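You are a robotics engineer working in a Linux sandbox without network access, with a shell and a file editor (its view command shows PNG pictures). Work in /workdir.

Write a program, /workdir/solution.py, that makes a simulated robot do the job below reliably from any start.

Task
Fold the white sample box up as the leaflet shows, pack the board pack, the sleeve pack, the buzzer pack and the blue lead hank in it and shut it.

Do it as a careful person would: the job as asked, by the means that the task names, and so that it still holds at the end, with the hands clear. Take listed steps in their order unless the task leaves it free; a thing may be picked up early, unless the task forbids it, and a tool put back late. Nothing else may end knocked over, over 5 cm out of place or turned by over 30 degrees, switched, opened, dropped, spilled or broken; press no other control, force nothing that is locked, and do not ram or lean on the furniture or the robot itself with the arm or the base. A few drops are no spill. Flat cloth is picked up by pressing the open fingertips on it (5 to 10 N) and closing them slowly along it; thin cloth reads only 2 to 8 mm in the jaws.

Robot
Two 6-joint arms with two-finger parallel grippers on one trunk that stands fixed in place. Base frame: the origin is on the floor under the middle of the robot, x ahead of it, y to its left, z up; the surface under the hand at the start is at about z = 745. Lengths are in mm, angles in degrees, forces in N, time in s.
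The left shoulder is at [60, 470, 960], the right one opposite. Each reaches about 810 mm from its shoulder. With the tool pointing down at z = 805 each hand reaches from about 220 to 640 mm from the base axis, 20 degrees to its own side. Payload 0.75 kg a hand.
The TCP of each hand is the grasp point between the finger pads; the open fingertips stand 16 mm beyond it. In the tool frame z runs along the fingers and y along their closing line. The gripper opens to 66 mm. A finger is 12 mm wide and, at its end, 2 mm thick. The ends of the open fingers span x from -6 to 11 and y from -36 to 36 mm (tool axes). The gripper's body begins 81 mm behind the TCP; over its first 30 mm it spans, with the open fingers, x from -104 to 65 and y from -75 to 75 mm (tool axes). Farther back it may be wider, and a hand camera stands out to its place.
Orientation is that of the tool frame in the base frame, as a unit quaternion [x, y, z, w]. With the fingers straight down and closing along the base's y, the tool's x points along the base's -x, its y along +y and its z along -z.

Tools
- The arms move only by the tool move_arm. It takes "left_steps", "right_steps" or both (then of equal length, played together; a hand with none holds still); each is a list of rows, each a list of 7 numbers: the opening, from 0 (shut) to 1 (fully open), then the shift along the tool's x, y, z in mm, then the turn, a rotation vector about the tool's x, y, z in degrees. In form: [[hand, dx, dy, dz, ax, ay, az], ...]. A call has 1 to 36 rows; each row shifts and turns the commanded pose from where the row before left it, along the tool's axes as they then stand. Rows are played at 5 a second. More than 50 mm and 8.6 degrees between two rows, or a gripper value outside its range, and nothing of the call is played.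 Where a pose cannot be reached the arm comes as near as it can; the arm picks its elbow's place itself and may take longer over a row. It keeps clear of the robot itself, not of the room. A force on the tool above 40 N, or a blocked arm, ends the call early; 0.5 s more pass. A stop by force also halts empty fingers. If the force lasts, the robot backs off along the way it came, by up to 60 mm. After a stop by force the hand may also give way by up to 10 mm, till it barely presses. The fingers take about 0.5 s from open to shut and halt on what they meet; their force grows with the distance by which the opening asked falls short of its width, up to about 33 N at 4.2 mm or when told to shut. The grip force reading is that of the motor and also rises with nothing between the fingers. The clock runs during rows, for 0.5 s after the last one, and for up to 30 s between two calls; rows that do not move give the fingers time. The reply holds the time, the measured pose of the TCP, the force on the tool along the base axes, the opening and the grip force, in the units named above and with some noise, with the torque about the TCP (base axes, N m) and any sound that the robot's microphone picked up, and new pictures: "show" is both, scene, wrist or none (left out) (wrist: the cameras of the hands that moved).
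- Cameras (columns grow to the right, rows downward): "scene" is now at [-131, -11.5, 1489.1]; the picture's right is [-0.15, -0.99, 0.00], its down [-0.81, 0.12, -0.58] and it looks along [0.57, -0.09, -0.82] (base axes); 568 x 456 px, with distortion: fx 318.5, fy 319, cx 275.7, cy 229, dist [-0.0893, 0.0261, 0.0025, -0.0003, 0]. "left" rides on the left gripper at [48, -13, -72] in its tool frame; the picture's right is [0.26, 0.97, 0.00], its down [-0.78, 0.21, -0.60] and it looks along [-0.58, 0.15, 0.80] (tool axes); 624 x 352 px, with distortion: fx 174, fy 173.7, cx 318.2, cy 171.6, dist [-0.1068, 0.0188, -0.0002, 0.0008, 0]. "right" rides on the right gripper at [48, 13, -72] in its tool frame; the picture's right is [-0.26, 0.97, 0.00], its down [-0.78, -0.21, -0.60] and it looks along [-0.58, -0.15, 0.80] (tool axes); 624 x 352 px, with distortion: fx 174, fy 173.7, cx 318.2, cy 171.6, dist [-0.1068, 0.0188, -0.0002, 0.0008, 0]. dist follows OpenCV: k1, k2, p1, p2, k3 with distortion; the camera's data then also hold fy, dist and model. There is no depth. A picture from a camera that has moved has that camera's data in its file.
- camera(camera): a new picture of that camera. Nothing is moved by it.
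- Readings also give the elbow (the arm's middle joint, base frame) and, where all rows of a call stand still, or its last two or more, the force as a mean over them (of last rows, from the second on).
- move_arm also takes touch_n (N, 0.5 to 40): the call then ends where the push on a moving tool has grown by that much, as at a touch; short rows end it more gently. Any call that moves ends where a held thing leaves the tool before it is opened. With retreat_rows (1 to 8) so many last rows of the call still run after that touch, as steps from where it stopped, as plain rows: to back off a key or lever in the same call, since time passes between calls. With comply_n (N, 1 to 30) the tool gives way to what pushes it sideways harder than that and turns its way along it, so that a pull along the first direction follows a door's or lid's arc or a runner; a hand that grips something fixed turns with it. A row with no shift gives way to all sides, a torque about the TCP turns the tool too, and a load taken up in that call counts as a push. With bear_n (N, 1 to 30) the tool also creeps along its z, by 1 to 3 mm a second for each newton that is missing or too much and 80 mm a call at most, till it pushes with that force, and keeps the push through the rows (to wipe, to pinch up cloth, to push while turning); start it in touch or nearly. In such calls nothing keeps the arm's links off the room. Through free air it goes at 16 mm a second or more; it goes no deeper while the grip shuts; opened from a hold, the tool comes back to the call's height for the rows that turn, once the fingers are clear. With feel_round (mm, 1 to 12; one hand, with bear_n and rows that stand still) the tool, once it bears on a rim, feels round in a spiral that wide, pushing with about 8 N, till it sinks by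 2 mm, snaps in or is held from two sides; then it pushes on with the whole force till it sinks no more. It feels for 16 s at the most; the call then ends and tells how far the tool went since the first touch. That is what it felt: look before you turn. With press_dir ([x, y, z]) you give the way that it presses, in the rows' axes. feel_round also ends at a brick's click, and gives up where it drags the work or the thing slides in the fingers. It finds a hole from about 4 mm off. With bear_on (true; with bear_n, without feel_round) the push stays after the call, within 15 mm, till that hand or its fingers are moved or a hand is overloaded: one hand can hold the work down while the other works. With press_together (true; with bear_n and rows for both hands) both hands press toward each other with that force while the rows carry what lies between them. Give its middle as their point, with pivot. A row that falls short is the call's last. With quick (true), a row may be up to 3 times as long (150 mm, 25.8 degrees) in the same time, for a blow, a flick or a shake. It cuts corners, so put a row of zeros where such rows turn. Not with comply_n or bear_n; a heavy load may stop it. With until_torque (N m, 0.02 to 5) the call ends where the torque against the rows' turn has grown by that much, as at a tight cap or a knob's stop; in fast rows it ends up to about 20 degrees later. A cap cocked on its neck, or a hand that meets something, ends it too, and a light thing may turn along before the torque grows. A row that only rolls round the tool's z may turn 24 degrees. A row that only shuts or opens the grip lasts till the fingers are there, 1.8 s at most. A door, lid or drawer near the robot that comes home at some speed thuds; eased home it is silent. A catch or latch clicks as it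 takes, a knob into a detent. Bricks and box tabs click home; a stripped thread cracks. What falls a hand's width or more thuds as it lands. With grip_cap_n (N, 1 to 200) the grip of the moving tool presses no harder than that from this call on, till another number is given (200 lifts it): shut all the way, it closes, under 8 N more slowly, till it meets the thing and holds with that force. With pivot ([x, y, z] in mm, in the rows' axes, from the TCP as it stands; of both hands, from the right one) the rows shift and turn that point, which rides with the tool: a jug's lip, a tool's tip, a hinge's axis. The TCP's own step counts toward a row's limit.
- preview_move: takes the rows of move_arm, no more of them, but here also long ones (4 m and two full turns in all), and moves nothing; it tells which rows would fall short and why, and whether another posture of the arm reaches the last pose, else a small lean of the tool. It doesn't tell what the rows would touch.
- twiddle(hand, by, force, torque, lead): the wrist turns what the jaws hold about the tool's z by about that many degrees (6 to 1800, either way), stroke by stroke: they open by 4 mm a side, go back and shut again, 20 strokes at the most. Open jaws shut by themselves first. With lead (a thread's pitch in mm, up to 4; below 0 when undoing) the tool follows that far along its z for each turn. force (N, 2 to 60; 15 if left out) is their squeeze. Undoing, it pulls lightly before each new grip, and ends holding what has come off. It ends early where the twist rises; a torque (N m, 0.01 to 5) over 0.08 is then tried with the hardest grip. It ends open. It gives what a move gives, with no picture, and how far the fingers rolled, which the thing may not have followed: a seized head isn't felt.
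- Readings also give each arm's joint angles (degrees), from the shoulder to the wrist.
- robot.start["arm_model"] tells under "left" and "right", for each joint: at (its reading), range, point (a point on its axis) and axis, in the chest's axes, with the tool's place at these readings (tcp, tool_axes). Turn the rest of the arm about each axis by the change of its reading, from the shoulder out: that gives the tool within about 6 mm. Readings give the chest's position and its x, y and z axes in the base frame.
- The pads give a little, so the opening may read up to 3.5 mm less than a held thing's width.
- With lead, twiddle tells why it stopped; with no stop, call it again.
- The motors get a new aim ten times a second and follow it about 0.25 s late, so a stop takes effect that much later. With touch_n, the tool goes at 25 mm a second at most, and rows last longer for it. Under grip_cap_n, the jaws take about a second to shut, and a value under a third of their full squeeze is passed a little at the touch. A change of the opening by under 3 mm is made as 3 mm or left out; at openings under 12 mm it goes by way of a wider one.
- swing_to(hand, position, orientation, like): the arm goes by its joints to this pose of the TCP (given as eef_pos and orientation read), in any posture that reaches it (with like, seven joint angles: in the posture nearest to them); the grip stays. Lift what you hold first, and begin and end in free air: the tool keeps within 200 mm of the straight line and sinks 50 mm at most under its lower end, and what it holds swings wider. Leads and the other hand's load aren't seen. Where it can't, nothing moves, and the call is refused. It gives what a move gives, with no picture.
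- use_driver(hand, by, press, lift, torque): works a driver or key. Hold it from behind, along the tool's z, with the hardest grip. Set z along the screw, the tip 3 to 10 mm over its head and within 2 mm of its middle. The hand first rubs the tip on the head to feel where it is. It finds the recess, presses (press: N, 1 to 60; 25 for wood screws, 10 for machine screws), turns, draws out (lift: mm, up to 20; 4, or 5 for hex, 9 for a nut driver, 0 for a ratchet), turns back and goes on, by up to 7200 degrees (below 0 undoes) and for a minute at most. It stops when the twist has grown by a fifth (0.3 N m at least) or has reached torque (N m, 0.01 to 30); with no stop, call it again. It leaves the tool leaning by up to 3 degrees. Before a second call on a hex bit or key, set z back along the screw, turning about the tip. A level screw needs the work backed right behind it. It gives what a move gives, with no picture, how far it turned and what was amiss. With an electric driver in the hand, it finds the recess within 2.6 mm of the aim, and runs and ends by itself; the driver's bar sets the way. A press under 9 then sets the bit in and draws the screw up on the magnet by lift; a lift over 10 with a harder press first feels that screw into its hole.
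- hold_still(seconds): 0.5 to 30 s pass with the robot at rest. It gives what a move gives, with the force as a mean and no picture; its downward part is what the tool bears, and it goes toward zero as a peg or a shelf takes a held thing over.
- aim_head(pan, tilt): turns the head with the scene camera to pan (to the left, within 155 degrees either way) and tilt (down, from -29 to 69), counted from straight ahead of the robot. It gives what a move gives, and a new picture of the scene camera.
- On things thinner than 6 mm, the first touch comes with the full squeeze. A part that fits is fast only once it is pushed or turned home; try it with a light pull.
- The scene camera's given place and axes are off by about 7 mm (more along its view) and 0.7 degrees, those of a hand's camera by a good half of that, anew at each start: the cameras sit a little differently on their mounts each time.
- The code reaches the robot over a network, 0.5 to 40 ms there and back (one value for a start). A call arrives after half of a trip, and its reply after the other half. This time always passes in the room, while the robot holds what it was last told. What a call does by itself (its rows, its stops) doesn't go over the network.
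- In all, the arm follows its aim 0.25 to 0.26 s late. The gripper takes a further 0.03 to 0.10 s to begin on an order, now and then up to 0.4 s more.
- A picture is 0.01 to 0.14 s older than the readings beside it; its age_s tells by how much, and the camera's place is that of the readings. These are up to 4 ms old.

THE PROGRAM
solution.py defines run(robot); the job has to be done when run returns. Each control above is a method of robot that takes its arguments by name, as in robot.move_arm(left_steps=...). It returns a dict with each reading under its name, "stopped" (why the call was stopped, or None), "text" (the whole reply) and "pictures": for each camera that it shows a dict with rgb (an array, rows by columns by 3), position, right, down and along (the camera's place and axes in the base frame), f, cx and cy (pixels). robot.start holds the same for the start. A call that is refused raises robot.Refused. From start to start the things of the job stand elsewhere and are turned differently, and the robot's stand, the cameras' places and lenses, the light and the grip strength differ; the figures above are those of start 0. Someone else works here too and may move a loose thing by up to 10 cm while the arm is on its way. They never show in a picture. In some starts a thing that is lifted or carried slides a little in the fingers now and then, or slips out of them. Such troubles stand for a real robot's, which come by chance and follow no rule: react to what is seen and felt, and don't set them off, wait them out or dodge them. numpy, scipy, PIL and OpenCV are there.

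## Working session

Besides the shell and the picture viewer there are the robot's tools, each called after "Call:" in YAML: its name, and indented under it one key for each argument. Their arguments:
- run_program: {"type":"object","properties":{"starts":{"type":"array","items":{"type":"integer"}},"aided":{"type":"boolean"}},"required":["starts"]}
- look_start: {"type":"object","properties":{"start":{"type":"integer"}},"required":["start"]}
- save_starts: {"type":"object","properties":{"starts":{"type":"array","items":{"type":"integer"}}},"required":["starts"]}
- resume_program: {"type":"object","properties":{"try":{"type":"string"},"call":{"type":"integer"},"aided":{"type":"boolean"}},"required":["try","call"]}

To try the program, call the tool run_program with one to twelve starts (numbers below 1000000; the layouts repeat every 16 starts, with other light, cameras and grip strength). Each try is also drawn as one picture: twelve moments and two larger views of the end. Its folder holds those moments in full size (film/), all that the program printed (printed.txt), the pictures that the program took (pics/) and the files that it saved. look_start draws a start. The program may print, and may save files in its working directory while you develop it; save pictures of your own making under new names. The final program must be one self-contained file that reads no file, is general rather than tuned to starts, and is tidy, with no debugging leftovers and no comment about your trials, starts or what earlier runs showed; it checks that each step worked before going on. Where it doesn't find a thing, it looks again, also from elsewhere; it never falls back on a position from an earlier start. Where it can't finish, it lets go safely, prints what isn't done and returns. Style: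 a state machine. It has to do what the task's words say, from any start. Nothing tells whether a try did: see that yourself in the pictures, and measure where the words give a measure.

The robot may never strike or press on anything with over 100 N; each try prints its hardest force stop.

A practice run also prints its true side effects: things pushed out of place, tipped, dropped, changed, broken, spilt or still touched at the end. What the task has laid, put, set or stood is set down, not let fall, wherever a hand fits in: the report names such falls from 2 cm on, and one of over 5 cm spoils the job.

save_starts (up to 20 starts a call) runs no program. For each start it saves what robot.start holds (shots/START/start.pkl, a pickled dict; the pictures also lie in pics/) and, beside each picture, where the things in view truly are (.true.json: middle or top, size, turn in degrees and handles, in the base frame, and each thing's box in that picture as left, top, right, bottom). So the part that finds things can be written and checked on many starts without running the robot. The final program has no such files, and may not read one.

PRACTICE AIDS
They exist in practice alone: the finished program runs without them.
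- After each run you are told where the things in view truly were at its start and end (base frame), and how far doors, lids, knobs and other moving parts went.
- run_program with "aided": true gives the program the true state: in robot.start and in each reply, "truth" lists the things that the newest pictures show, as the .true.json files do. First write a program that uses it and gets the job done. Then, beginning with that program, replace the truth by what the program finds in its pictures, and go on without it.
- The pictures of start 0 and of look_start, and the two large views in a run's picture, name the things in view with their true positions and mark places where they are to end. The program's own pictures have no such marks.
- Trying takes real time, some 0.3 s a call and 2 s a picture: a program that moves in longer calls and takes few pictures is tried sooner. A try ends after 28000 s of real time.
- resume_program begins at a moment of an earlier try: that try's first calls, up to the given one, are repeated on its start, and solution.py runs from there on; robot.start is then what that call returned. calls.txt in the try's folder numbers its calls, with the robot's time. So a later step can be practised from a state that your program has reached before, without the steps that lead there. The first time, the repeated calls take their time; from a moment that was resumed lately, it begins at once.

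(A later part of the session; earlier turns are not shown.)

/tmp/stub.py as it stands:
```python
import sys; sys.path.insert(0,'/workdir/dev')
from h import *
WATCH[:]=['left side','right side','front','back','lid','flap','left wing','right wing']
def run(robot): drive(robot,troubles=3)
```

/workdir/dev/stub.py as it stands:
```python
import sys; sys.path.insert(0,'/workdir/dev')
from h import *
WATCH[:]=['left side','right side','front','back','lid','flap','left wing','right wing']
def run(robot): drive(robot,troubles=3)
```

```bash
cd /workdir && sed -n 305,395p src/e_job.py; cat src/z_run.py; cat dev/h.py
```

```text
            self.move(arm, way(angle, 62, opening), Way(), way(angle, height), *dwell(5, opening=0), pace=12, swing=8,
                      grip_cap_n=200)
            if 0.8 < arm.opening < 5:
                return True
            self.move(arm, *dwell(3, opening=opening), way(angle, 75))
            return False

        for flip in (-1, 1):
            if arm.follows([way(angle) for angle in range(-15, 156, 10)]):
                break
        else:
            raise Trouble(f'the left arm does not reach the {ear}')
        self.approach(arm, way(-10, 75, 56), 75)
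        start = next((angle for angle in (-10, 65) if felt(angle, 28, 56)), None)
        if start is None:
            raise Trouble(f'the left hand missed the {ear}')
        self.move(arm, *[way(angle) for angle in np.linspace(start, 147, 21)], swing=8)
        self.wait(12)
        self.belief.bend(ear, 87.5, 1.5)
        self.belief.bend(HALF[s] + ' side', 89.5, 1.5)
        self.move(arm, *[way(angle) for angle in np.linspace(147, 88, 9)], *dwell(3, opening=24), swing=8)
        if not felt(88, 40, 24):
            raise Trouble(f'the {ear} does not stay in')
        self.move(arm, *dwell(3, opening=20), way(88, 75))
        self.done.add(ear)

    def ears(self):
        self.pin()
        for e in (1, -1):
            for s in (1, -1):
                if f'{HALF[s]} {END[e]} ear' not in self.done:
                    self.fold_ear(s, e)
        self.release(self.right)
        return 'front'

    # ------------------------------------------------------------ the front wall

    def see_front(self, expected):
        """How far up the front wall is."""
        self.locate('right', 'scene', guesses=[expected] + FRONTS[1:])
        return self.belief.angle('front')

    def front(self):
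        """The left hand lifts the blank so that the right fingers get under its front end and push the wall up."""
        left, right = self.left, self.right
        if self.belief.angle('front') > 20:
            return 'roll'
        self.hold_side()
        self.carry(left, self.work_x, 130)
        self.approach(right, self.box.way((-10, -215, 60), leaning(40), 0))
        box, (p, R) = self.box, left.pose(left.goal.q)
        self.move(right, box.way((-10, -202, 14)), Way(), free=True)
        self.move(left, Way(p + 30 * EZ, turn(box.axes[:, 0] * rad(-5)) @ R), pace=8)
        self.move(right, box.way((-10, -182, 10)), pace=8)
        self.play({right: right.line([box.way((-10, -170, 18)), box.way((-5, -150, 30))], pace=4),
                   left: left.line([Way(p, R)], pace=4)})
        if left.lag()[2] < -9:
            raise Trouble('the box has slid in the left hand')
        self.move(right, box.way((0, -125, 36)), box.way((10, -105, 40)), box.way((10, -83, 40), push=3 * EY),
                  box.way((10, -200, 40), push=0), box.way((10, -215, 95)), pace=8)
        if self.see_front({'front': 35}) < 20:
            raise Trouble('the front wall does not come up')
        return 'roll'

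    def astride(self, upper, lower, forward=0.0, down=0.0):
        """The right hand's way with its two fingertips at these (y, z) in the box's middle plane."""
        upper, lower = V(0, *upper), V(0, *lower)
        gap = upper - lower
        return self.box.way((upper + lower) / 2, leaning(deg(np.arctan2(gap[2], gap[1]))), min(JAW, norm(gap)),
                            (0, forward, -down))

    def roll(self):
        """One finger keeps the front wall up while the other turns the inner wall over and down."""
        arm, astride, front = self.right, self.astride, self.belief.angle('front')
        if not 20 <= front < 80:
            return 'front' if front < 20 else 'lock'
        self.hold_side()
        self.carry(self.left, self.work_x, 25)
        self.approach(arm, self.box.way((0, -205, 95), leaning(40), 0), 95)
        box, self.heard = self.box, ''

        def way(angle, radius, lean, opening):
            a = rad(angle)
            normal = V(0, np.cos(a), -np.sin(a))
            point = V(0, -76 + radius * np.sin(a), 52 + radius * np.cos(a)) - 4.5 * normal
            return box.way(point, leaning(lean), opening, 4 * normal, V(0, opening / 2, 16))

        unbent = self.belief.angle('top') + self.belief.angle('inner') < 15
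        if unbent:
            # The fingertips keep to the inner wall's face, since they would catch in a crease.
            sweep = [(130, front - 11)] + [(80, angle) for angle in np.linspace(front - 11, 86, 6)]

    # ------------------------------------------------------------ going from state to state

    def let_go(self):
        """Set down what is carried, open the hands, draw them back along the fingers and park them."""
        if self.load and abs(self.right.opening - self.load[0].width) < 10:
            with contextlib.suppress(Trouble):
                self.put_aside(66)
        self.load = None
        self.holding.clear()
        for arm in (self.right, self.left):
            with contextlib.suppress(Trouble):
                self.move(arm, *dwell(4, opening=min(JAW, arm.opening + 20), push=0), grip_cap_n=200)
        for arm in sorted((self.right, self.left), key=lambda arm: -arm.where()[2]):
            with contextlib.suppress(Trouble):
                self.move(arm, arm.withdrawn(50), pace=12, free=True)
            with contextlib.suppress(Trouble):
                self.park(arm, height=self.headroom)

    def step(self, state):
        """Carry out a state and give the next one. After trouble, let go and see how the box is now."""
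        self.tries[state] += 1
        try:
            return getattr(self, state)()
        except Trouble as trouble:
            self.note(state, trouble)
        self.let_go()
        with contextlib.suppress(Trouble):
            self.overview(moved=12, guesses=DOUBTS.get(state, [{}]))
        return state

    @staticmethod
    def note(state, trouble):
        print(f'{state}: {trouble}')


def run(robot):
    job, state = Job(robot), 'survey'
    while state != 'finished' and job.tries[state] < MOST_TRIES:
        state = job.step(state)
    if state != 'finished':
        job.let_go()
        print('Not done:', ', '.join(dict.fromkeys(list(STATES.values())[list(STATES).index(state):])))
# dev harness: executes src/*, adds logging, checkpoints and dry runs
import sys,pickle,glob,json,os,time,traceback,types
sys.path.insert(0,'/workdir/dev'); sys.path.insert(0,'/workdir')
for _f in sorted(glob.glob('/workdir/src/*.py')):
    if not _f.endswith('z_run.py'): _src=globals().get('_src','')+open(_f).read()
_src+=open('/workdir/src/z_run.py').read()
open('/tmp/all.py','w').write(_src); exec(compile(_src,'/tmp/all.py','exec'))
from mont import mont
np.set_printoptions(precision=1,suppress=True,linewidth=220)
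TN={'left side':'ls','right side':'rs','left front ear':'lfe','right front ear':'rfe','left back ear':'lbe','right back ear':'rbe','front':'fw','top':'top','inner':'in','back':'bw','lid':'lid','left wing':'lw','right wing':'rw','flap':'flap'}
def cname(k): return {'front wall':'front','wall top':'top','inner wall':'inner','back wall':'back'}.get(k,k.replace('lid wing','wing').replace('lid flap','flap'))
LOG=[None]
def log(*a):
    if LOG[0] is None: print(*a)
    else: print(*a,file=LOG[0],flush=True)
class Spy:
    """wraps robot: counts calls, keeps the truth"""
    def __init__(s,robot): s._r=robot; s.start=robot.start; s.n=0; s.truth={}; s.Refused=robot.Refused; s.t=0; s.fresh=set(); s.took(robot.start)
    def took(s,r):
        s.last=r; s.t=r.get('time',s.t); s.fresh=set()
        for t in r.get('truth',[]) or []:
            k=cname(t['name'].replace('white sample box','').strip() or 'box'); s.truth[k]=t; s.fresh.add(k)
        if r.get('heard'): log('   HEARD',s.n,r['heard'])
        return r
    def __getattr__(s,k):
        f=getattr(s._r,k)
        def g(**a):
            r=f(**a); s.n+=1; return s.took(r)
        return g
def truebox(spy):
    G={'right side':(86.5,0),'left side':(-86.5,0),'back':(0,79),'front':(0,-79),'box':(0,0)}; T=spy.truth
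    ks=[k for k in G if k in spy.fresh]
    if len(ks)<3: return None
    A=np.array([G[k] for k in ks],float); B=np.array([T[k].get('pivot',T[k]['centre'])[:2] for k in ks])
    a=(A-A.mean(0))@[1,1j]; b=(B-B.mean(0))@[1,1j]; y=np.angle((b*a.conj()).sum())
    return np.r_[B.mean(0)-rz(y)[:2,:2]@A.mean(0),y]
def overlay(b,v,x=None,sc=2,full=False):
    x=b.x if x is None else x
    im=cv2.resize(v.rgb[...,::-1],None,fx=sc,fy=sc,interpolation=cv2.INTER_CUBIC)
    c=b.contour(v,x)
    P=lambda p:tuple(int(round(a*sc+(sc-1)/2)) for a in p)
    if full:
        for p in v.project(b.camera(v,x),b.rim(x)): cv2.circle(im,P(p),0,(255,0,0),-1)
    if len(c.pick):
        off,found=b.find_edges(v,c,2.5)
        for p,o,f,sh in zip(c.uv,off,found,c.shade): cv2.circle(im,P(p),1,((200,200,0) if sh else (0,200,0)) if f and abs(o)<1.2 else (255,0,255) if sh else (0,0,255),-1)
    return im
def loadview(f,q=None):
    c=json.load(open(f[:-3]+'json')); c['rgb']=cv2.imread(f)[...,::-1].copy(); return View(f.split('_')[-1][:-4],c,q)
def records(path):
    with open(path,'rb') as fh:
        try:
            while 1: yield pickle.load(fh)
        except EOFError: pass
def setb(b,r):
    if 'belief' in r:
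        d=copy.deepcopy(r['belief']); vars(b).update(d)
        if 'backdrop' in d: b.table=Table(d['backdrop'][0]-4,r.get('vars',{}).get('right_edge',-400),d['backdrop'][1]+4,-100); del b.backdrop
        else: b.table=Table(*d['table'])
        return
    old=['box','creases','scene mount','scene glare',None,'left joints','left mount','left glare','right joints','right mount','right glare']; n=0; I=[];O=[]
    for k in old:
        m=6 if k is None else len(b.at[k])
        if k: I+=list(b.at[k]); O+=range(n,n+m)
        n+=m
    b.x[I]=r['x'][O]; b.cov[np.ix_(I,I)]=r['cov'][np.ix_(O,O)]; b.backdrop=r['backdrop']; b.calibrated=b.cov[b.at['left mount'][0],b.at['left mount'][0]]<1e-6; b.adopt(Fit(b.x,b.cov,0,0))
    for k in CREASES:
        i=b.crease(k)
        if b.cov[i,i]>1e-7: b.creep[i]=rad(4 if 'ear' in k else 1)
        elif 'ear' in k and b.angle(k): b.creep[i]=rad(1.5)
def rundir(r): return r if os.path.isdir(r) else sorted(glob.glob(f'/workdir/runs/{r}*'))[-1]
def views(run):
    """(picture number, view, belief before it, truth) of a run"""
    d=rundir(run); out={}
    for r in records(d+'/views.pkl'):
        b=Belief(); setb(b,r); v=View(r['name'],{**r['pic'],'rgb':cv2.imdecode(r['png'],1)},r['q']); v.rec=r; out[r['n']]=(v,b,r['truth'])
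    return out
BYNAME={p.name:p for p in PACKS}
def site():
    fr=[f for f in traceback.extract_stack() if f.filename.endswith('all.py') and f.name not in('move','play','travel','look','sight','locate','grip','wait','approach','see_front','overview','call','<listcomp>','<genexpr>','run')]
    return f'{fr[-1].name}:{fr[-1].lineno}' if fr else 'exp'
_best=best_spot; LASTSPOT=[]
def best_spot(scores,least,points,base,taken):
    LASTSPOT[:]=_best(scores,-1,points,base,taken),np.max(scores); return _best(scores,least,points,base,taken)
def _logged(fn):
    def g(belief,view,pack,*a,**k):
        r=fn(belief,view,pack,*a,**k); t=SPY[0].truth.get(pack.name) if SPY else None; sp,score=LASTSPOT
        if SPY: log(f'    {pack.name[:6]} {fn.__name__[5:]} {score:.2f} {"at" if r else "NONE"}',sp.point[:2],round(deg(sp.yaw)),*(('err',(sp.point-t['centre'])[:2],round((deg(sp.yaw)-t['yaw']+90)%180-90),'tilt',t['tilt'],'z',t['centre'][2]) if t and pack.name in SPY[0].fresh else ()))
        return r
    return g
find_on_table,find_in_box=_logged(find_on_table),_logged(find_in_box)
SPY=[]; WATCH=[]; ARGS=[]
class Dev(Job):
    def __init__(s,robot):
        super().__init__(Spy(robot)); SPY[:]=[s.robot]
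    def play(s,plans,**k):
        try: super().play(plans,**k)
        finally:
            for a in plans: log(f'[{s.robot.n}] {site()} {a.hand[0]}',s.box.local(a.where(a.goal.tip)),'lag',a.lag()@s.box.axes,'o',a.opening,'F',round(norm(s.robot.last[a.hand+'_contact_force'])),s.watch())
    def watch(s):
        r=s.robot; t=truebox(r); ks=[k for k in WATCH if k in r.truth]
        return ' '.join(f"{TN[k]}{'' if k in r.fresh else '?'}={r.truth[k]['now']:.0f}" for k in ks if abs(r.truth[k]['now'])>.5)
    def look(s,name,aim=None):
        v=super().look(name,aim); r=s.robot; b=s.belief; pic={k:x for k,x in r.last['pictures'][name].items() if k!='rgb'}
        with open('views.pkl','ab') as f: pickle.dump(dict(n=r.n,name=name,pic=pic,png=cv2.imencode('.png',v.rgb)[1],q=v.q,belief={**vars(b),'table':tuple(b.table)},truth={k:r.truth[k] for k in r.fresh},site=site(),args=ARGS[-1] if ARGS else None,held=bool(s.holding),all=r.truth),f)
        return v
    def report(s,tag):
        r,b=s.robot,s.belief; t=truebox(r); P=V(1,1,180/np.pi)
        log(f'[{r.n}] {site()} {tag}',b['place']*P,*(('err',(b['place']-t)*P) if t is not None else ()),
            ' '.join(f"{TN[k]}={b.angle(k):.0f}/{r.truth[k]['now']:.0f}" for k in CREASES if k in r.truth and (abs(r.truth[k]['now']-b.angle(k))>3.5 or b.cov[b.crease(k),b.crease(k)]>rad(1.5)**2 or k in WATCH and b.angle(k))))
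    def sight(s,camera,**k):
        ARGS.append(k); v=super().sight(camera,**k); ARGS.clear(); s.report(f'SEE {camera} {FITS[-1] if v else ("FAIL",TRIED[-4:])}'); return v
    def calibrate_arm(s,arm,target):
        n=len(FITS)
        try: super().calibrate_arm(arm,target)
        finally: b=s.belief; s.report(f'CAL {FITS[n:]} {deg(b[arm.hand+" joints"])} {b[arm.hand+" mount"][:3]} z {b["box"][3]:.1f} glare {b[arm.hand+" glare"]}')
    def peek(s,*cams):
        for c in cams or ('scene',): s.look(c); s.report('peek')
    def save(s,state):
        r=s.robot.hold_still(seconds=.5)
        d={k:v for k,v in vars(s).items() if k not in('note','robot','belief','arms','left','right','packed','spots','holding','load','done')}
        st=dict(state=state,key=(r['time'],*r['left_eef_pos'],*r['right_eef_pos']),belief={**vars(s.belief),'table':tuple(s.belief.table)},n=s.robot.n,truth=s.robot.truth,vars=d,
                packed={p.name:tuple(v) for p,v in s.packed.items()},done=[getattr(k,'name',k) for k in s.done],spots={p.name:tuple(v) for p,v in s.spots.items()},holding={a.hand:v for a,v in s.holding.items()},
                arms={h:dict(goal=tuple(a.goal),lean=a.lean,command=a.command,doubt=a.doubt) for h,a in s.arms.items()})
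        with open('ck2.pkl','ab') as f: pickle.dump(st,f)
        log(f'== {state}: call {s.robot.n} t={r["time"]:.0f}')
    def load_(s,st):
        setb(s.belief,st); s.robot.n=st['n']; s.robot.truth={**st['truth'],**s.robot.truth}; vars(s).update(st['vars'])
        s.packed={BYNAME[n]:Spot(*v) if len(v)==2 else Spot(v,0.) for n,v in st.get('packed',{}).items()}; s.done={BYNAME.get(k,k) for k in st.get('done',s.done)}; s.spots={BYNAME[n]:Spot(*v[:2]) for n,v in st['spots'].items()}; s.holding={s.arms[h]:v for h,v in st['holding'].items()}
        for h,a in s.arms.items():
            d=st['arms'][h]; a.goal=Step(*d['goal']); a.lean,a.command,a.doubt=d['lean'],d['command'],d['doubt']
        return st['state']
    def restore(s):
        r=s.robot.start
        if r['time']==0: return 'survey'
        key=V(r['time'],*r['left_eef_pos'],*r['right_eef_pos'])
        for f in sorted(glob.glob('/workdir/runs/*/ck2.pkl'))[::-1]:
            for st in records(f):
                d=np.abs(V(*st['key'])-key)
                if d[0]<.06 and d[1:].max()<.8: return s.load_(st)
        raise SystemExit('no checkpoint')
FITS,TRIED=[],[]
_adopt,_fit=Belief.adopt,Belief.fit
def _a(s,f): FITS.append((f.good,f.bad)); _adopt(s,f)
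def _f(s,*a,**k): f=_fit(s,*a,**k); TRIED.append((f.good,f.bad)); return f
Belief.adopt,Belief.fit=_a,_f
def drive(robot,stop='finished',first=None,troubles=2,cls=None):
    LOG[0]=open('log.txt','w'); j=(cls or Dev)(robot); state=j.restore(); state=first or state; t0=time.time(); n=[0]
    def note(state,e):
        m=f'TROUBLE in {state} call {j.robot.n}: {e} '+str([t.lineno for t in traceback.extract_tb(e.__traceback__) if t.filename.endswith('all.py')][1:]); log(m); print(m); n[0]+=1
        j.peek('scene','left','right')
    j.note=note
    while state not in (stop,'finished') and j.tries[state]<MOST_TRIES and n[0]<=troubles:
        try: state=j.step(state)
        except Exception: log(traceback.format_exc()); print(traceback.format_exc(-2)); break
        j.save(state)
    print('ended at',state,'t',round(j.robot.t),'calls',j.robot.n,'real',round(time.time()-t0))
    return j

def ticket():
    import fcntl
    with open('/tmp/ticket','a+') as f:
        fcntl.flock(f,fcntl.LOCK_EX); f.seek(0); n=len(f.read()); f.write('x'); return n
def faulty(plan):
    """plan: 'state.function.k.fraction[d]' items; the k-th move of that function in that state is cut short (d: its load is dropped)"""
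    F={}
    for w in plan.split():
        st,fn,k,fr=w.split('.'); F[st,fn,int(k)]=int(fr.rstrip('d'))/100,fr.endswith('d')
    class Faulty(Dev):
        seen=Counter(); now=[None]
        def step(s,state): s.now[0]=state; return super().step(state)
        def play(s,plans,**k):
            key=s.now[0],site().split(':')[0]; s.seen[key]+=1; f=F.pop((*key,s.seen[key]),None)
            if not f: return super().play(plans,**k)
            k.pop('free',None); super().play({a:st[:max(1,int(len(st)*f[0]))] for a,st in plans.items()},**k)
            if f[1]:
                a=s.right; super().play({a:a.line(dwell(4,opening=a.opening+14)+dwell(4,opening=0))})
            for a in s.arms.values(): a.halt(settled=True)
            raise Trouble(f'FAULT {key[1]}.{s.seen[key]}')
    print('plan',plan); return Faulty
```

```bash
cd /workdir && cat src/d_bench.py
```

```text
# ---------------------------------------------------------------- finding and handling the things

# Calibration poses about a target: along and across the line from the shoulder, height, the two leans, spin.
CALIBRATION = [(0, 0, 140, 0, 0, 130), (50, 10, 80, .5, 0, -40), (-50, 0, 80, .25, -.35, 85),
               (0, 40, 80, .1, .35, 180), (40, -50, 80, .45, -.25, -120)]
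HEAD_AIMS = [(5, 52), (22, 48), (-12, 48), (5, 62)]


class Bench(Rig):
    """The rig with what it knows of the table, the box and the packs."""

    def __init__(self, robot):
        super().__init__(robot)
        self.holding = {}       # arm: the part of the box that it holds
        self.spots = {}         # pack: where it lies on the table
        self.packed = {}        # pack: where it lies in the box, in the box's frame
        self.load = None        # the pack in the right hand, and its frame at the fingertips

    @property
    def table(self):
        return self.belief.table

    @property
    def loose(self):
        return [pack for pack in PACKS if pack not in self.packed]

    @property
    def box(self):
        """The frame on the table under the middle of the box's floor."""
        x, y, yaw, rise = self.belief['box'][:4]
        return Frame(rz(yaw), V(x, y, TABLE + rise))

    def panel(self, name, pitch=0.0, angles=None):
        """The flat blank's frame as it rides on a panel, with the box tipped about its front edge."""
        R, t = (part[NUMBER[name]] for part in self.belief.frames(self.belief.bent(angles or {})))
        Q, edge = turn(self.box.axes[:, 0] * rad(pitch)), self.box.point(0, -80.5, 0)
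        return Frame(Q @ R, edge + Q @ (t - edge))

    @property
    def headroom(self):
        """The height at which fingertips pass over all of the box."""
        return max(80, self.belief.rim()[:, 2].max() - TABLE + 35)

    def sight(self, camera, moved=None, guesses=({},), turns=40, aim=None):
        """Fit the box to a new picture, from each guess at its creases; search if it is not where it was."""
        view, belief = self.look(camera, aim), self.belief
        belief.loosen((3 if self.holding else 6) if moved is None else moved)
        for name in set().union(*guesses):
            belief.bend(name, belief.angle(name), 7)
        fit = belief.best_fit(view, guesses)
        if not fit.sound and turns:
            lost = copy.deepcopy(belief)
            lost.suppose(lost.at['place'], lost.search(view, rad(np.arange(-turns, turns + 1, 5))), (15, 15, 0.1))
            fit = max(fit, lost.best_fit(view, guesses), key=lambda f: f.merit)
        if fit.sound:
            belief.adopt(fit)
        return view if fit.sound else None

    def locate(self, *cameras, **options):
        """Find the box with the first of the cameras that shows it."""
        for camera in cameras:
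            view = self.sight(camera, **options)
            if view:
                return view
        raise Trouble('the box is not seen')

    def overview(self, **options):
        """Find the box with the head camera, turning the head if need be."""
        for aim in HEAD_AIMS:
            view = self.sight('scene', aim=aim, **options)
            if view:
                return view
        raise Trouble('the box is not seen')

    def approach(self, arm, way, height=80, **options):
        """Go to a way that is clear of the box, and look from there."""
        aimed = self.box.origin
        self.travel(arm, way, height)
        self.locate(arm.hand, 'scene', **options)
        if norm(self.box.origin - aimed) > 20:
            raise Trouble('the box has moved')

    def calibrate_arm(self, arm, target):
        """Learn an arm's joint errors and its camera's mount from views of the blank."""
        belief, out = self.belief, unit((target - shoulder(arm.hand)) * [1, 1, 0])
        across, used = np.cross(EZ, out) * SIDE[arm.hand], 0
        for along, aside, height, lean, tilt, spin in CALIBRATION:
            point = target + along * out + aside * across + height * EZ
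            axes = tool(lean * out + tilt * across - EZ, x=np.cos(rad(spin)) * out + np.sin(rad(spin)) * across)
            self.travel(arm, Way(point, arm.eased(point, axes), JAW), height=75)
            view, guesses = self.look(arm.hand), np.tile(belief.x, (3, 1))
            guesses[:, belief.at[arm.hand + ' joints'][3]] += rad([0, -4, 4])
            fit = max((belief.fit(view, guess) for guess in guesses[:1 if used else 3]), key=lambda f: f.merit)
            if fit.sound:
                belief.adopt(fit)
                used += 1
        if used < 4:
            raise Trouble(f'the {arm.hand} camera does not show the blank')

    def carry(self, arm, x, y, yaw=0.0):
        """Slide the box, which the arm grips, to a place."""
        box, (p, R) = self.box, arm.pose(arm.goal.q)
        there = Frame(rz(rad(yaw)), V(x, y, box.origin[2]))
        self.move(arm, there.way(box.local(p), box.axes.T @ R), pace=12, swing=3)
        self.belief.x[self.belief.at['place']] = x, y, rad(yaw)
        self.belief.loosen(2)

    def grip(self, arm, low, high, what, rows=5, **options):
        """Shut the jaws, and check that they hold something of the right thickness."""
        self.move(arm, *dwell(rows, opening=0), **options)
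        if not low < arm.opening < high:
            raise Trouble(f'the {arm.hand} hand missed {what}')

    # ------------------------------------------------------------ packs

    def find_packs(self, view, packs):
        """Note where some packs show on the table."""
        near, right, foot, _ = self.table
        for pack in sorted(packs, key=lambda pack: pack is SLEEVE):
            taken = [spot.point for other, spot in self.spots.items() if other is not pack]
            spot = find_on_table(self.belief, view, pack, (near, right), (foot + 90, 400), 2.5, taken)
            if spot:
                self.spots[pack] = spot

    def find_inside(self, pack):
        """Where the right hand's camera shows a pack in the box, or None."""
        view = self.sight('right') or self.look('right')
        return find_in_box(self.belief, view, pack, [self.box.point(*spot.point) for spot in self.packed.values()])

    def find_again(self, pack, spot):
        """Where the right hand's camera shows a pack near a spot, or None."""
        if spot.point[2] > TABLE:
            return self.find_inside(pack)
        return find_on_table(self.belief, self.look('right'), pack, spot.point[:2] - 45, spot.point[:2] + 45, 1.5,
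                             [other.point for other in self.spots.values()])

    def seek(self, pack):
        """Look for a pack with the head camera, then with the right hand's camera from several places."""
        self.spots.pop(pack, None)
        self.park(self.right)
        self.find_packs(self.look('scene'), self.loose)
        for x, y in ((360, -260), (460, -200), (460, -70), (360, -120)):
            if pack not in self.spots:
                point = V(x, y, TABLE + 150)
                self.travel(self.right, Way(point, self.right.eased(point, DOWN), JAW), height=150)
                self.find_packs(self.look('right'), [pack])
        if pack not in self.spots:
            raise Trouble(f'the {pack.name} is not found')

    def over(self, spot, height):
        """The way with the right hand's jaws across a pack."""
        along = V(np.cos(spot.yaw), np.sin(spot.yaw), 0)
        axes = tool(-EZ, x=-along if along @ (1, 0.3, 0) > 0 else along)
        point = spot.point + height * EZ
        return Way(point, self.right.eased(point, axes))

    def in_reach(self, spot):
        return norm((spot.point - shoulder('right'))[:2]) < 610

    def drag(self, pack):
        """Press on a pack that lies too far off and draw it nearer."""
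        arm, spot = self.right, self.spots[pack]
        off = (spot.point - shoulder('right')) * [1, 1, 0]
        back = unit(-unit(off) - 0.3 * EY)
        start = spot.point + 6 * back + pack.height * EZ
        end = start + back * (norm(off) - 555)
        tip = V(6, 0, 16)
        axes = arm.eased(start, tool(-EZ - 0.4 * back, x=back), tip)
        self.move(arm, Way(start + 12 * EZ, axes, 22, tip=tip), free=True)
        self.move(arm, Way(start, tip=tip), *dwell(2, push=-6 * EZ), Way(push=2 * back - 6 * EZ), Way(end, tip=tip),
                  Way(push=0), Way(end + 30 * EZ, tip=tip), pace=8)
        self.spots[pack] = spot._replace(point=spot.point + end - start)

    def grasp(self, pack, spot):
        """Go down on a pack and grip it across its width; if that fails, open and rise again."""
        arm, way = self.right, self.over(spot, 4)
        by_the_box = np.abs(self.box.local(spot.point)[:2]).max() < 140
        rise, opening = (58, pack.width + 12) if by_the_box else (32, JAW)
        way = way._replace(point=way.point + EZ * abs(way.axes[2, 1]) * pack.width / 2, opening=opening)
        self.travel(arm, way._replace(point=way.point + rise * EZ), height=rise + 4)
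        self.move(arm, way, Way(), pace=10)
        if arm.lag()[2] > -8:
            self.move(arm, *dwell(6, opening=0), grip_cap_n=20)
            if abs(arm.opening - pack.width + 1.5) < 6:
                p, R = arm.pose(arm.q)
                self.load = pack, Frame(R.T @ rz(spot.yaw), R.T @ (spot.point - p))
                return True
        self.move(arm, *dwell(4, opening=opening), Way(way.point + 66 * EZ))
        return False

    def pick(self, pack):
        """Find a pack from close by, draw it nearer if need be, and grip it."""
        arm = self.right
        for _ in range(8):
            if pack not in self.spots:
                self.seek(pack)
            spot = self.spots.pop(pack)
            above, out = self.over(spot, 85), unit((spot.point - shoulder('right')) * [1, 1, 0])
            axes = above.axes if self.in_reach(spot) else arm.eased(above.point, tool(0.4 * out - EZ, x=-out))
            self.travel(arm, Way(above.point, axes, JAW), height=85)
            seen = self.find_again(pack, spot)
            if not seen:
                continue
            self.spots[pack] = seen
            if norm(seen.point - spot.point) > 22:
                continue
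            if not self.in_reach(seen):
                self.drag(pack)
                continue
            if self.grasp(pack, seen):
                del self.spots[pack]
                return
        raise Trouble(f'the {pack.name} cannot be picked up')

    def over_place(self, point, yaw, height):
        """The way that has the gripped pack at a height over a place."""
        (pack, held), arm = self.load, self.right
        R, tip = arm.pose(arm.goal.q)[1], TIP + held.origin
        lengthwise = rz(yaw) if (R @ held.axes)[:, 0] @ rz(yaw)[:, 0] > 0 else rz(yaw + np.pi)
        axes = arm.eased(point, lengthwise @ held.axes.T, tip)
        tilt = np.abs((axes @ held.axes)[2, :2]) @ (pack.length / 2, pack.width / 2)
        return Way(point + EZ * (height + tilt), axes, tip=tip)

    def hover(self, point, yaw, height):
        """Lift the gripped pack and carry it over a place."""
        pack, way, p = self.load[0], self.over_place(point, yaw, height), self.right.pose(self.right.goal.q)[0]
        self.move(self.right, Way(V(*p[:2], point[2] + height + 4)), way, Way(), swing=6)
        if self.right.opening < pack.width - 10:
            raise Trouble(f'the {pack.name} slipped out')

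    def set_down(self, point, yaw, height):
        """Set the gripped pack down on a place, let go of it and rise to a height."""
        arm, pack, way = self.right, self.load[0], self.over_place(point, yaw, 0)
        self.move(arm, way._replace(point=way.point + 12 * EZ), Way(), pace=12)
        self.move(arm, way._replace(point=way.point + arm.lag() * [1, 1, 0]), Way(push=-2 * EZ), Way(), pace=5)
        self.load = None
        self.move(arm, *dwell(4, opening=pack.width + 7, push=0), way._replace(point=way.point + height * EZ),
                  pace=12, grip_cap_n=200)

    def put_aside(self, height):
        pack, place = self.load[0], self.free_place()
        self.hover(place, 0, height)
        self.set_down(place, 0, 36)
        self.spots[pack] = Spot(place, 0.0)

    def free_place(self):
        """A place on the right of the table, clear of the other packs."""
        near, right, _, _ = self.table
        places = grid((max(near + 50, 300), max(right + 42, -380)), (min(near + 270, 540), -175), 5).reshape(-1, 3)
        room = np.min([np.full(len(places), 95)] + [norm(places - s.point, axis=1) for s in self.spots.values()], 0)
        return places[np.argmax(room - 0.05 * norm(places - (350, -300, TABLE), axis=1))]
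```

```bash
cd /workdir && sed -i "s/^WATCH.*/WATCH[:]=['left side','right side','front','top','back','lid','flap','left wing','right wing']/" dev/stub.py && cp dev/stub.py solution.py && cat solution.py
```

```text
import sys; sys.path.insert(0,'/workdir/dev')
from h import *
WATCH[:]=['left side','right side','front','top','back','lid','flap','left wing','right wing']
def run(robot): drive(robot,troubles=3)
```

Call:
run_program:
  starts: [9000]
  aided: true

```text
start 9000: the program ran to its end; ended at 858 s after 349 calls; force stops 0; side effects: none; picture: runs/081_start9000/film.png
truly, at the start (base frame, mm): white sample box middle [457.0, 167.0, 746.0], turned -14.0 degrees; board pack middle [540.0, -96.0, 755.0], turned 174.0 degrees; white sample box inside top [458.0, 168.0, 748.0], turned -14.0 degrees; sleeve pack middle [389.0, -183.0, 754.0], turned -146.0 degrees; buzzer pack middle [385.0, -70.0, 754.0], turned 26.0 degrees; blue lead hank middle [543.0, -192.0, 755.0], turned 62.0 degrees; white sample box left front ear middle [323.0, 93.0, 746.0], turned to -0.0 degrees (shut 90.0, open 0.0); white sample box left side middle [348.0, 194.0, 746.0], turned to 0.0 degrees (shut 90.0, open 0.0); white sample box front wall middle [431.0, 65.0, 746.0], turned to -0.0 degrees (shut 90.0, open 0.0); white sample box wall top middle [424.0, 37.0, 746.0], turned to -0.0 degrees (shut 90.0, open 0.0); white sample box inner wall middle [417.0, 10.0, 746.0], turned to -0.0 degrees (shut 90.0, open 0.0); white sample box left back ear middle [375.0, 295.0, 746.0], turned to 0.0 degrees (shut 90.0, open 0.0); white sample box back wall middle [483.0, 268.0, 746.0], turned to -0.0 degrees (shut 90.0, open 0.0); white sample box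 right front ear middle [540.0, 37.0, 746.0], turned to -0.0 degrees (shut 90.0, open 0.0); white sample box right side middle [566.0, 139.0, 746.0], turned to 0.0 degrees (shut 90.0, open 0.0); white sample box left lid wing middle [410.0, 393.0, 746.0], turned to 0.0 degrees (shut 90.0, open 0.0)
truly, at the end (base frame, mm): white sample box middle [380.0, -19.0, 746.0], turned -1.0 degrees; board pack middle [413.0, 14.0, 758.0], turned 179.0 degrees; white sample box inside top [380.0, -17.0, 748.0], turned -1.0 degrees; sleeve pack middle [344.0, 13.0, 757.0], turned 177.0 degrees; buzzer pack middle [421.0, -43.0, 757.0], turned -1.0 degrees; white sample box wall top middle [379.0, -95.0, 797.0], turned to 90.7 degrees (shut 90.0, open 0.0); white sample box left front ear middle [321.0, -93.0, 772.0], turned to 89.6 degrees (shut 90.0, open 0.0); white sample box front wall middle [378.0, -98.0, 772.0], turned to 89.4 degrees (shut 90.0, open 0.0); white sample box inner wall middle [379.0, -91.0, 772.0], turned to 88.5 degrees (shut 90.0, open 0.0); white sample box left back ear middle [324.0, 59.0, 772.0], turned to 89.5 degrees (shut 90.0, open 0.0); white sample box back wall middle [382.0, 62.0, 772.0], turned to 87.6 degrees (shut 90.0, open 0.0)
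truly, parts that move: white sample box left front ear turns from 90 (shut) to 0 (open) degrees: -0 at the start, -48.9 to 140.7 on the way, 89.6 at the end; white sample box left side turns from 90 (shut) to 0 (open) degrees: 0 at the start, 0 to 151.8 on the way, 89.6 at the end; white sample box front wall turns from 90 (shut) to 0 (open) degrees: -0 at the start, -2.7 to 90.4 on the way, 89.4 at the end; white sample box wall top turns from 90 (shut) to 0 (open) degrees: -0 at the start, -0.2 to 90.8 on the way, 90.7 at the end; white sample box inner wall turns from 90 (shut) to 0 (open) degrees: -0 at the start, -0 to 111.8 on the way, 88.5 at the end; white sample box left back ear turns from 90 (shut) to 0 (open) degrees: 0 at the start, -48.9 to 144.3 on the way, 89.5 at the end; white sample box back wall turns from 90 (shut) to 0 (open) degrees: -0 at the start, -0.7 to 90.5 on the way, 87.6 at the end; white sample box right front ear turns from 90 (shut) to 0 (open) degrees: -0 at the start, -40.5 to 148.9 on the way, 89.6 at the end
ended at finished t 858 calls 349 real 532
```

```bash
cd /workdir && ls runs/080_start9000/pics | grep png | tr '\n' ' '; echo; sed -n 225,330p runs/080_start9000/calls.txt | cut -c1-150
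```

```text
000_left.png 000_right.png 000_scene.png 002_scene.png 003_scene.png 005_left.png 008_left.png 011_left.png 013_left.png 016_left.png 020_right.png 023_right.png 026_right.png 028_right.png 031_right.png 034_scene.png 035_scene.png 037_right.png 049_right.png 060_scene.png 061_scene.png 063_left.png 071_left.png 079_left.png 086_left.png 097_left.png 099_left.png 107_left.png 114_left.png 125_left.png 126_scene.png 128_right.png 132_left.png 139_left.png 141_left.png 147_left.png 149_left.png 158_left.png 168_left.png 177_left.png 188_left.png 194_right.png 201_right.png 204_right.png 218_right.png 221_right.png 238_scene.png 240_scene.png 251_scene.png 253_scene.png 264_scene.png 266_scene.png 273_scene.png 274_scene.png 276_scene.png 280_right.png 289_scene.png 292_right.png 297_right.png 301_right.png 303_right.png 308_right.png 313_right.png 315_right.png 320_right.png 324_right.png 326_right.png 331_right.png 336_right.png 337_scene.png 339_right.png 341_scene.png 351_scene.png 352_scene.png 354_right.png 356_scene.png 366_scene.png 367_scene.png 369_right.png 373_scene.png 376_right.png 378_scene.png 393_scene.png 394_scene.png 396_right.png 400_scene.png 403_right.png 405_scene.png 415_scene.png 416_scene.png 418_right.png 420_scene.png 435_scene.png 436_scene.png 438_right.png 442_scene.png 445_right.png 447_scene.png 462_scene.png 
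225 605.1 s move_arm
226 605.1 s camera
227 609.3 s move_arm
228 610.4 s move_arm
229 612.7 s move_arm
230 616.7 s move_arm
231 619.0 s move_arm
232 621.5 s move_arm
233 621.5 s camera
234 621.8 s camera
235 623.3 s move_arm
236 623.3 s camera
237 625.7 s move_arm
238 628.6 s move_arm
239 629.9 s move_arm
240 630.0 s camera
241 632.4 s move_arm
242 634.4 s move_arm
243 638.9 s hold_still
244 640.0 s move_arm
245 641.9 s move_arm
246 646.4 s hold_still
247 647.5 s move_arm
248 648.4 s move_arm
249 648.4 s camera
250 649.7 s move_arm
251 652.2 s move_arm
252 652.2 s camera
253 653.4 s move_arm
254 654.9 s move_arm
255 657.4 s move_arm
256 662.3 s move_arm
257 662.3 s camera
258 664.1 s move_arm
259 665.7 s move_arm
260 668.2 s move_arm
261 668.2 s camera
262 670.7 s move_arm
263 670.7 s camera
264 672.0 s move_arm
265 673.5 s move_arm
266 676.2 s move_arm
267 680.0 s move_arm
268 680.0 s camera
269 681.8 s move_arm
270 683.4 s move_arm
271 685.9 s move_arm
272 685.9 s camera
273 689.0 s move_arm
274 689.0 s camera
275 690.2 s move_arm
276 691.7 s move_arm
277 694.4 s move_arm
278 698.8 s move_arm
279 698.8 s camera
280 700.6 s move_arm
281 702.1 s move_arm
282 704.6 s move_arm
283 704.6 s camera
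284 707.5 s move_arm
285 707.5 s camera
286 708.7 s move_arm
287 710.2 s move_arm
288 712.9 s move_arm
289 717.0 s move_arm
290 717.0 s camera
291 718.9 s move_arm
292 720.4 s move_arm
293 722.9 s move_arm
294 722.9 s camera
295 723.1 s camera
296 726.2 s move_arm
297 726.2 s camera
298 728.1 s move_arm
299 728.1 s camera
300 733.0 s move_arm
301 734.9 s move_arm
302 740.2 s move_arm
303 741.5 s move_arm
304 742.8 s move_arm
305 744.3 s move_arm
306 748.5 s move_arm
307 750.0 s move_arm
308 754.1 s move_arm
309 755.1 s aim_head
310 756.2 s camera
311 759.4 s move_arm
312 759.4 s camera
313 761.2 s move_arm
314 761.2 s camera
315 765.9 s move_arm
316 767.8 s move_arm
317 773.3 s move_arm
318 774.6 s move_arm
319 775.9 s move_arm
320 777.4 s move_arm
321 781.9 s move_arm
322 783.4 s move_arm
323 787.9 s move_arm
324 788.9 s aim_head
325 789.8 s camera
326 793.4 s move_arm
327 793.4 s camera
328 795.0 s move_arm
329 796.7 s move_arm
330 797.8 s move_arm
```

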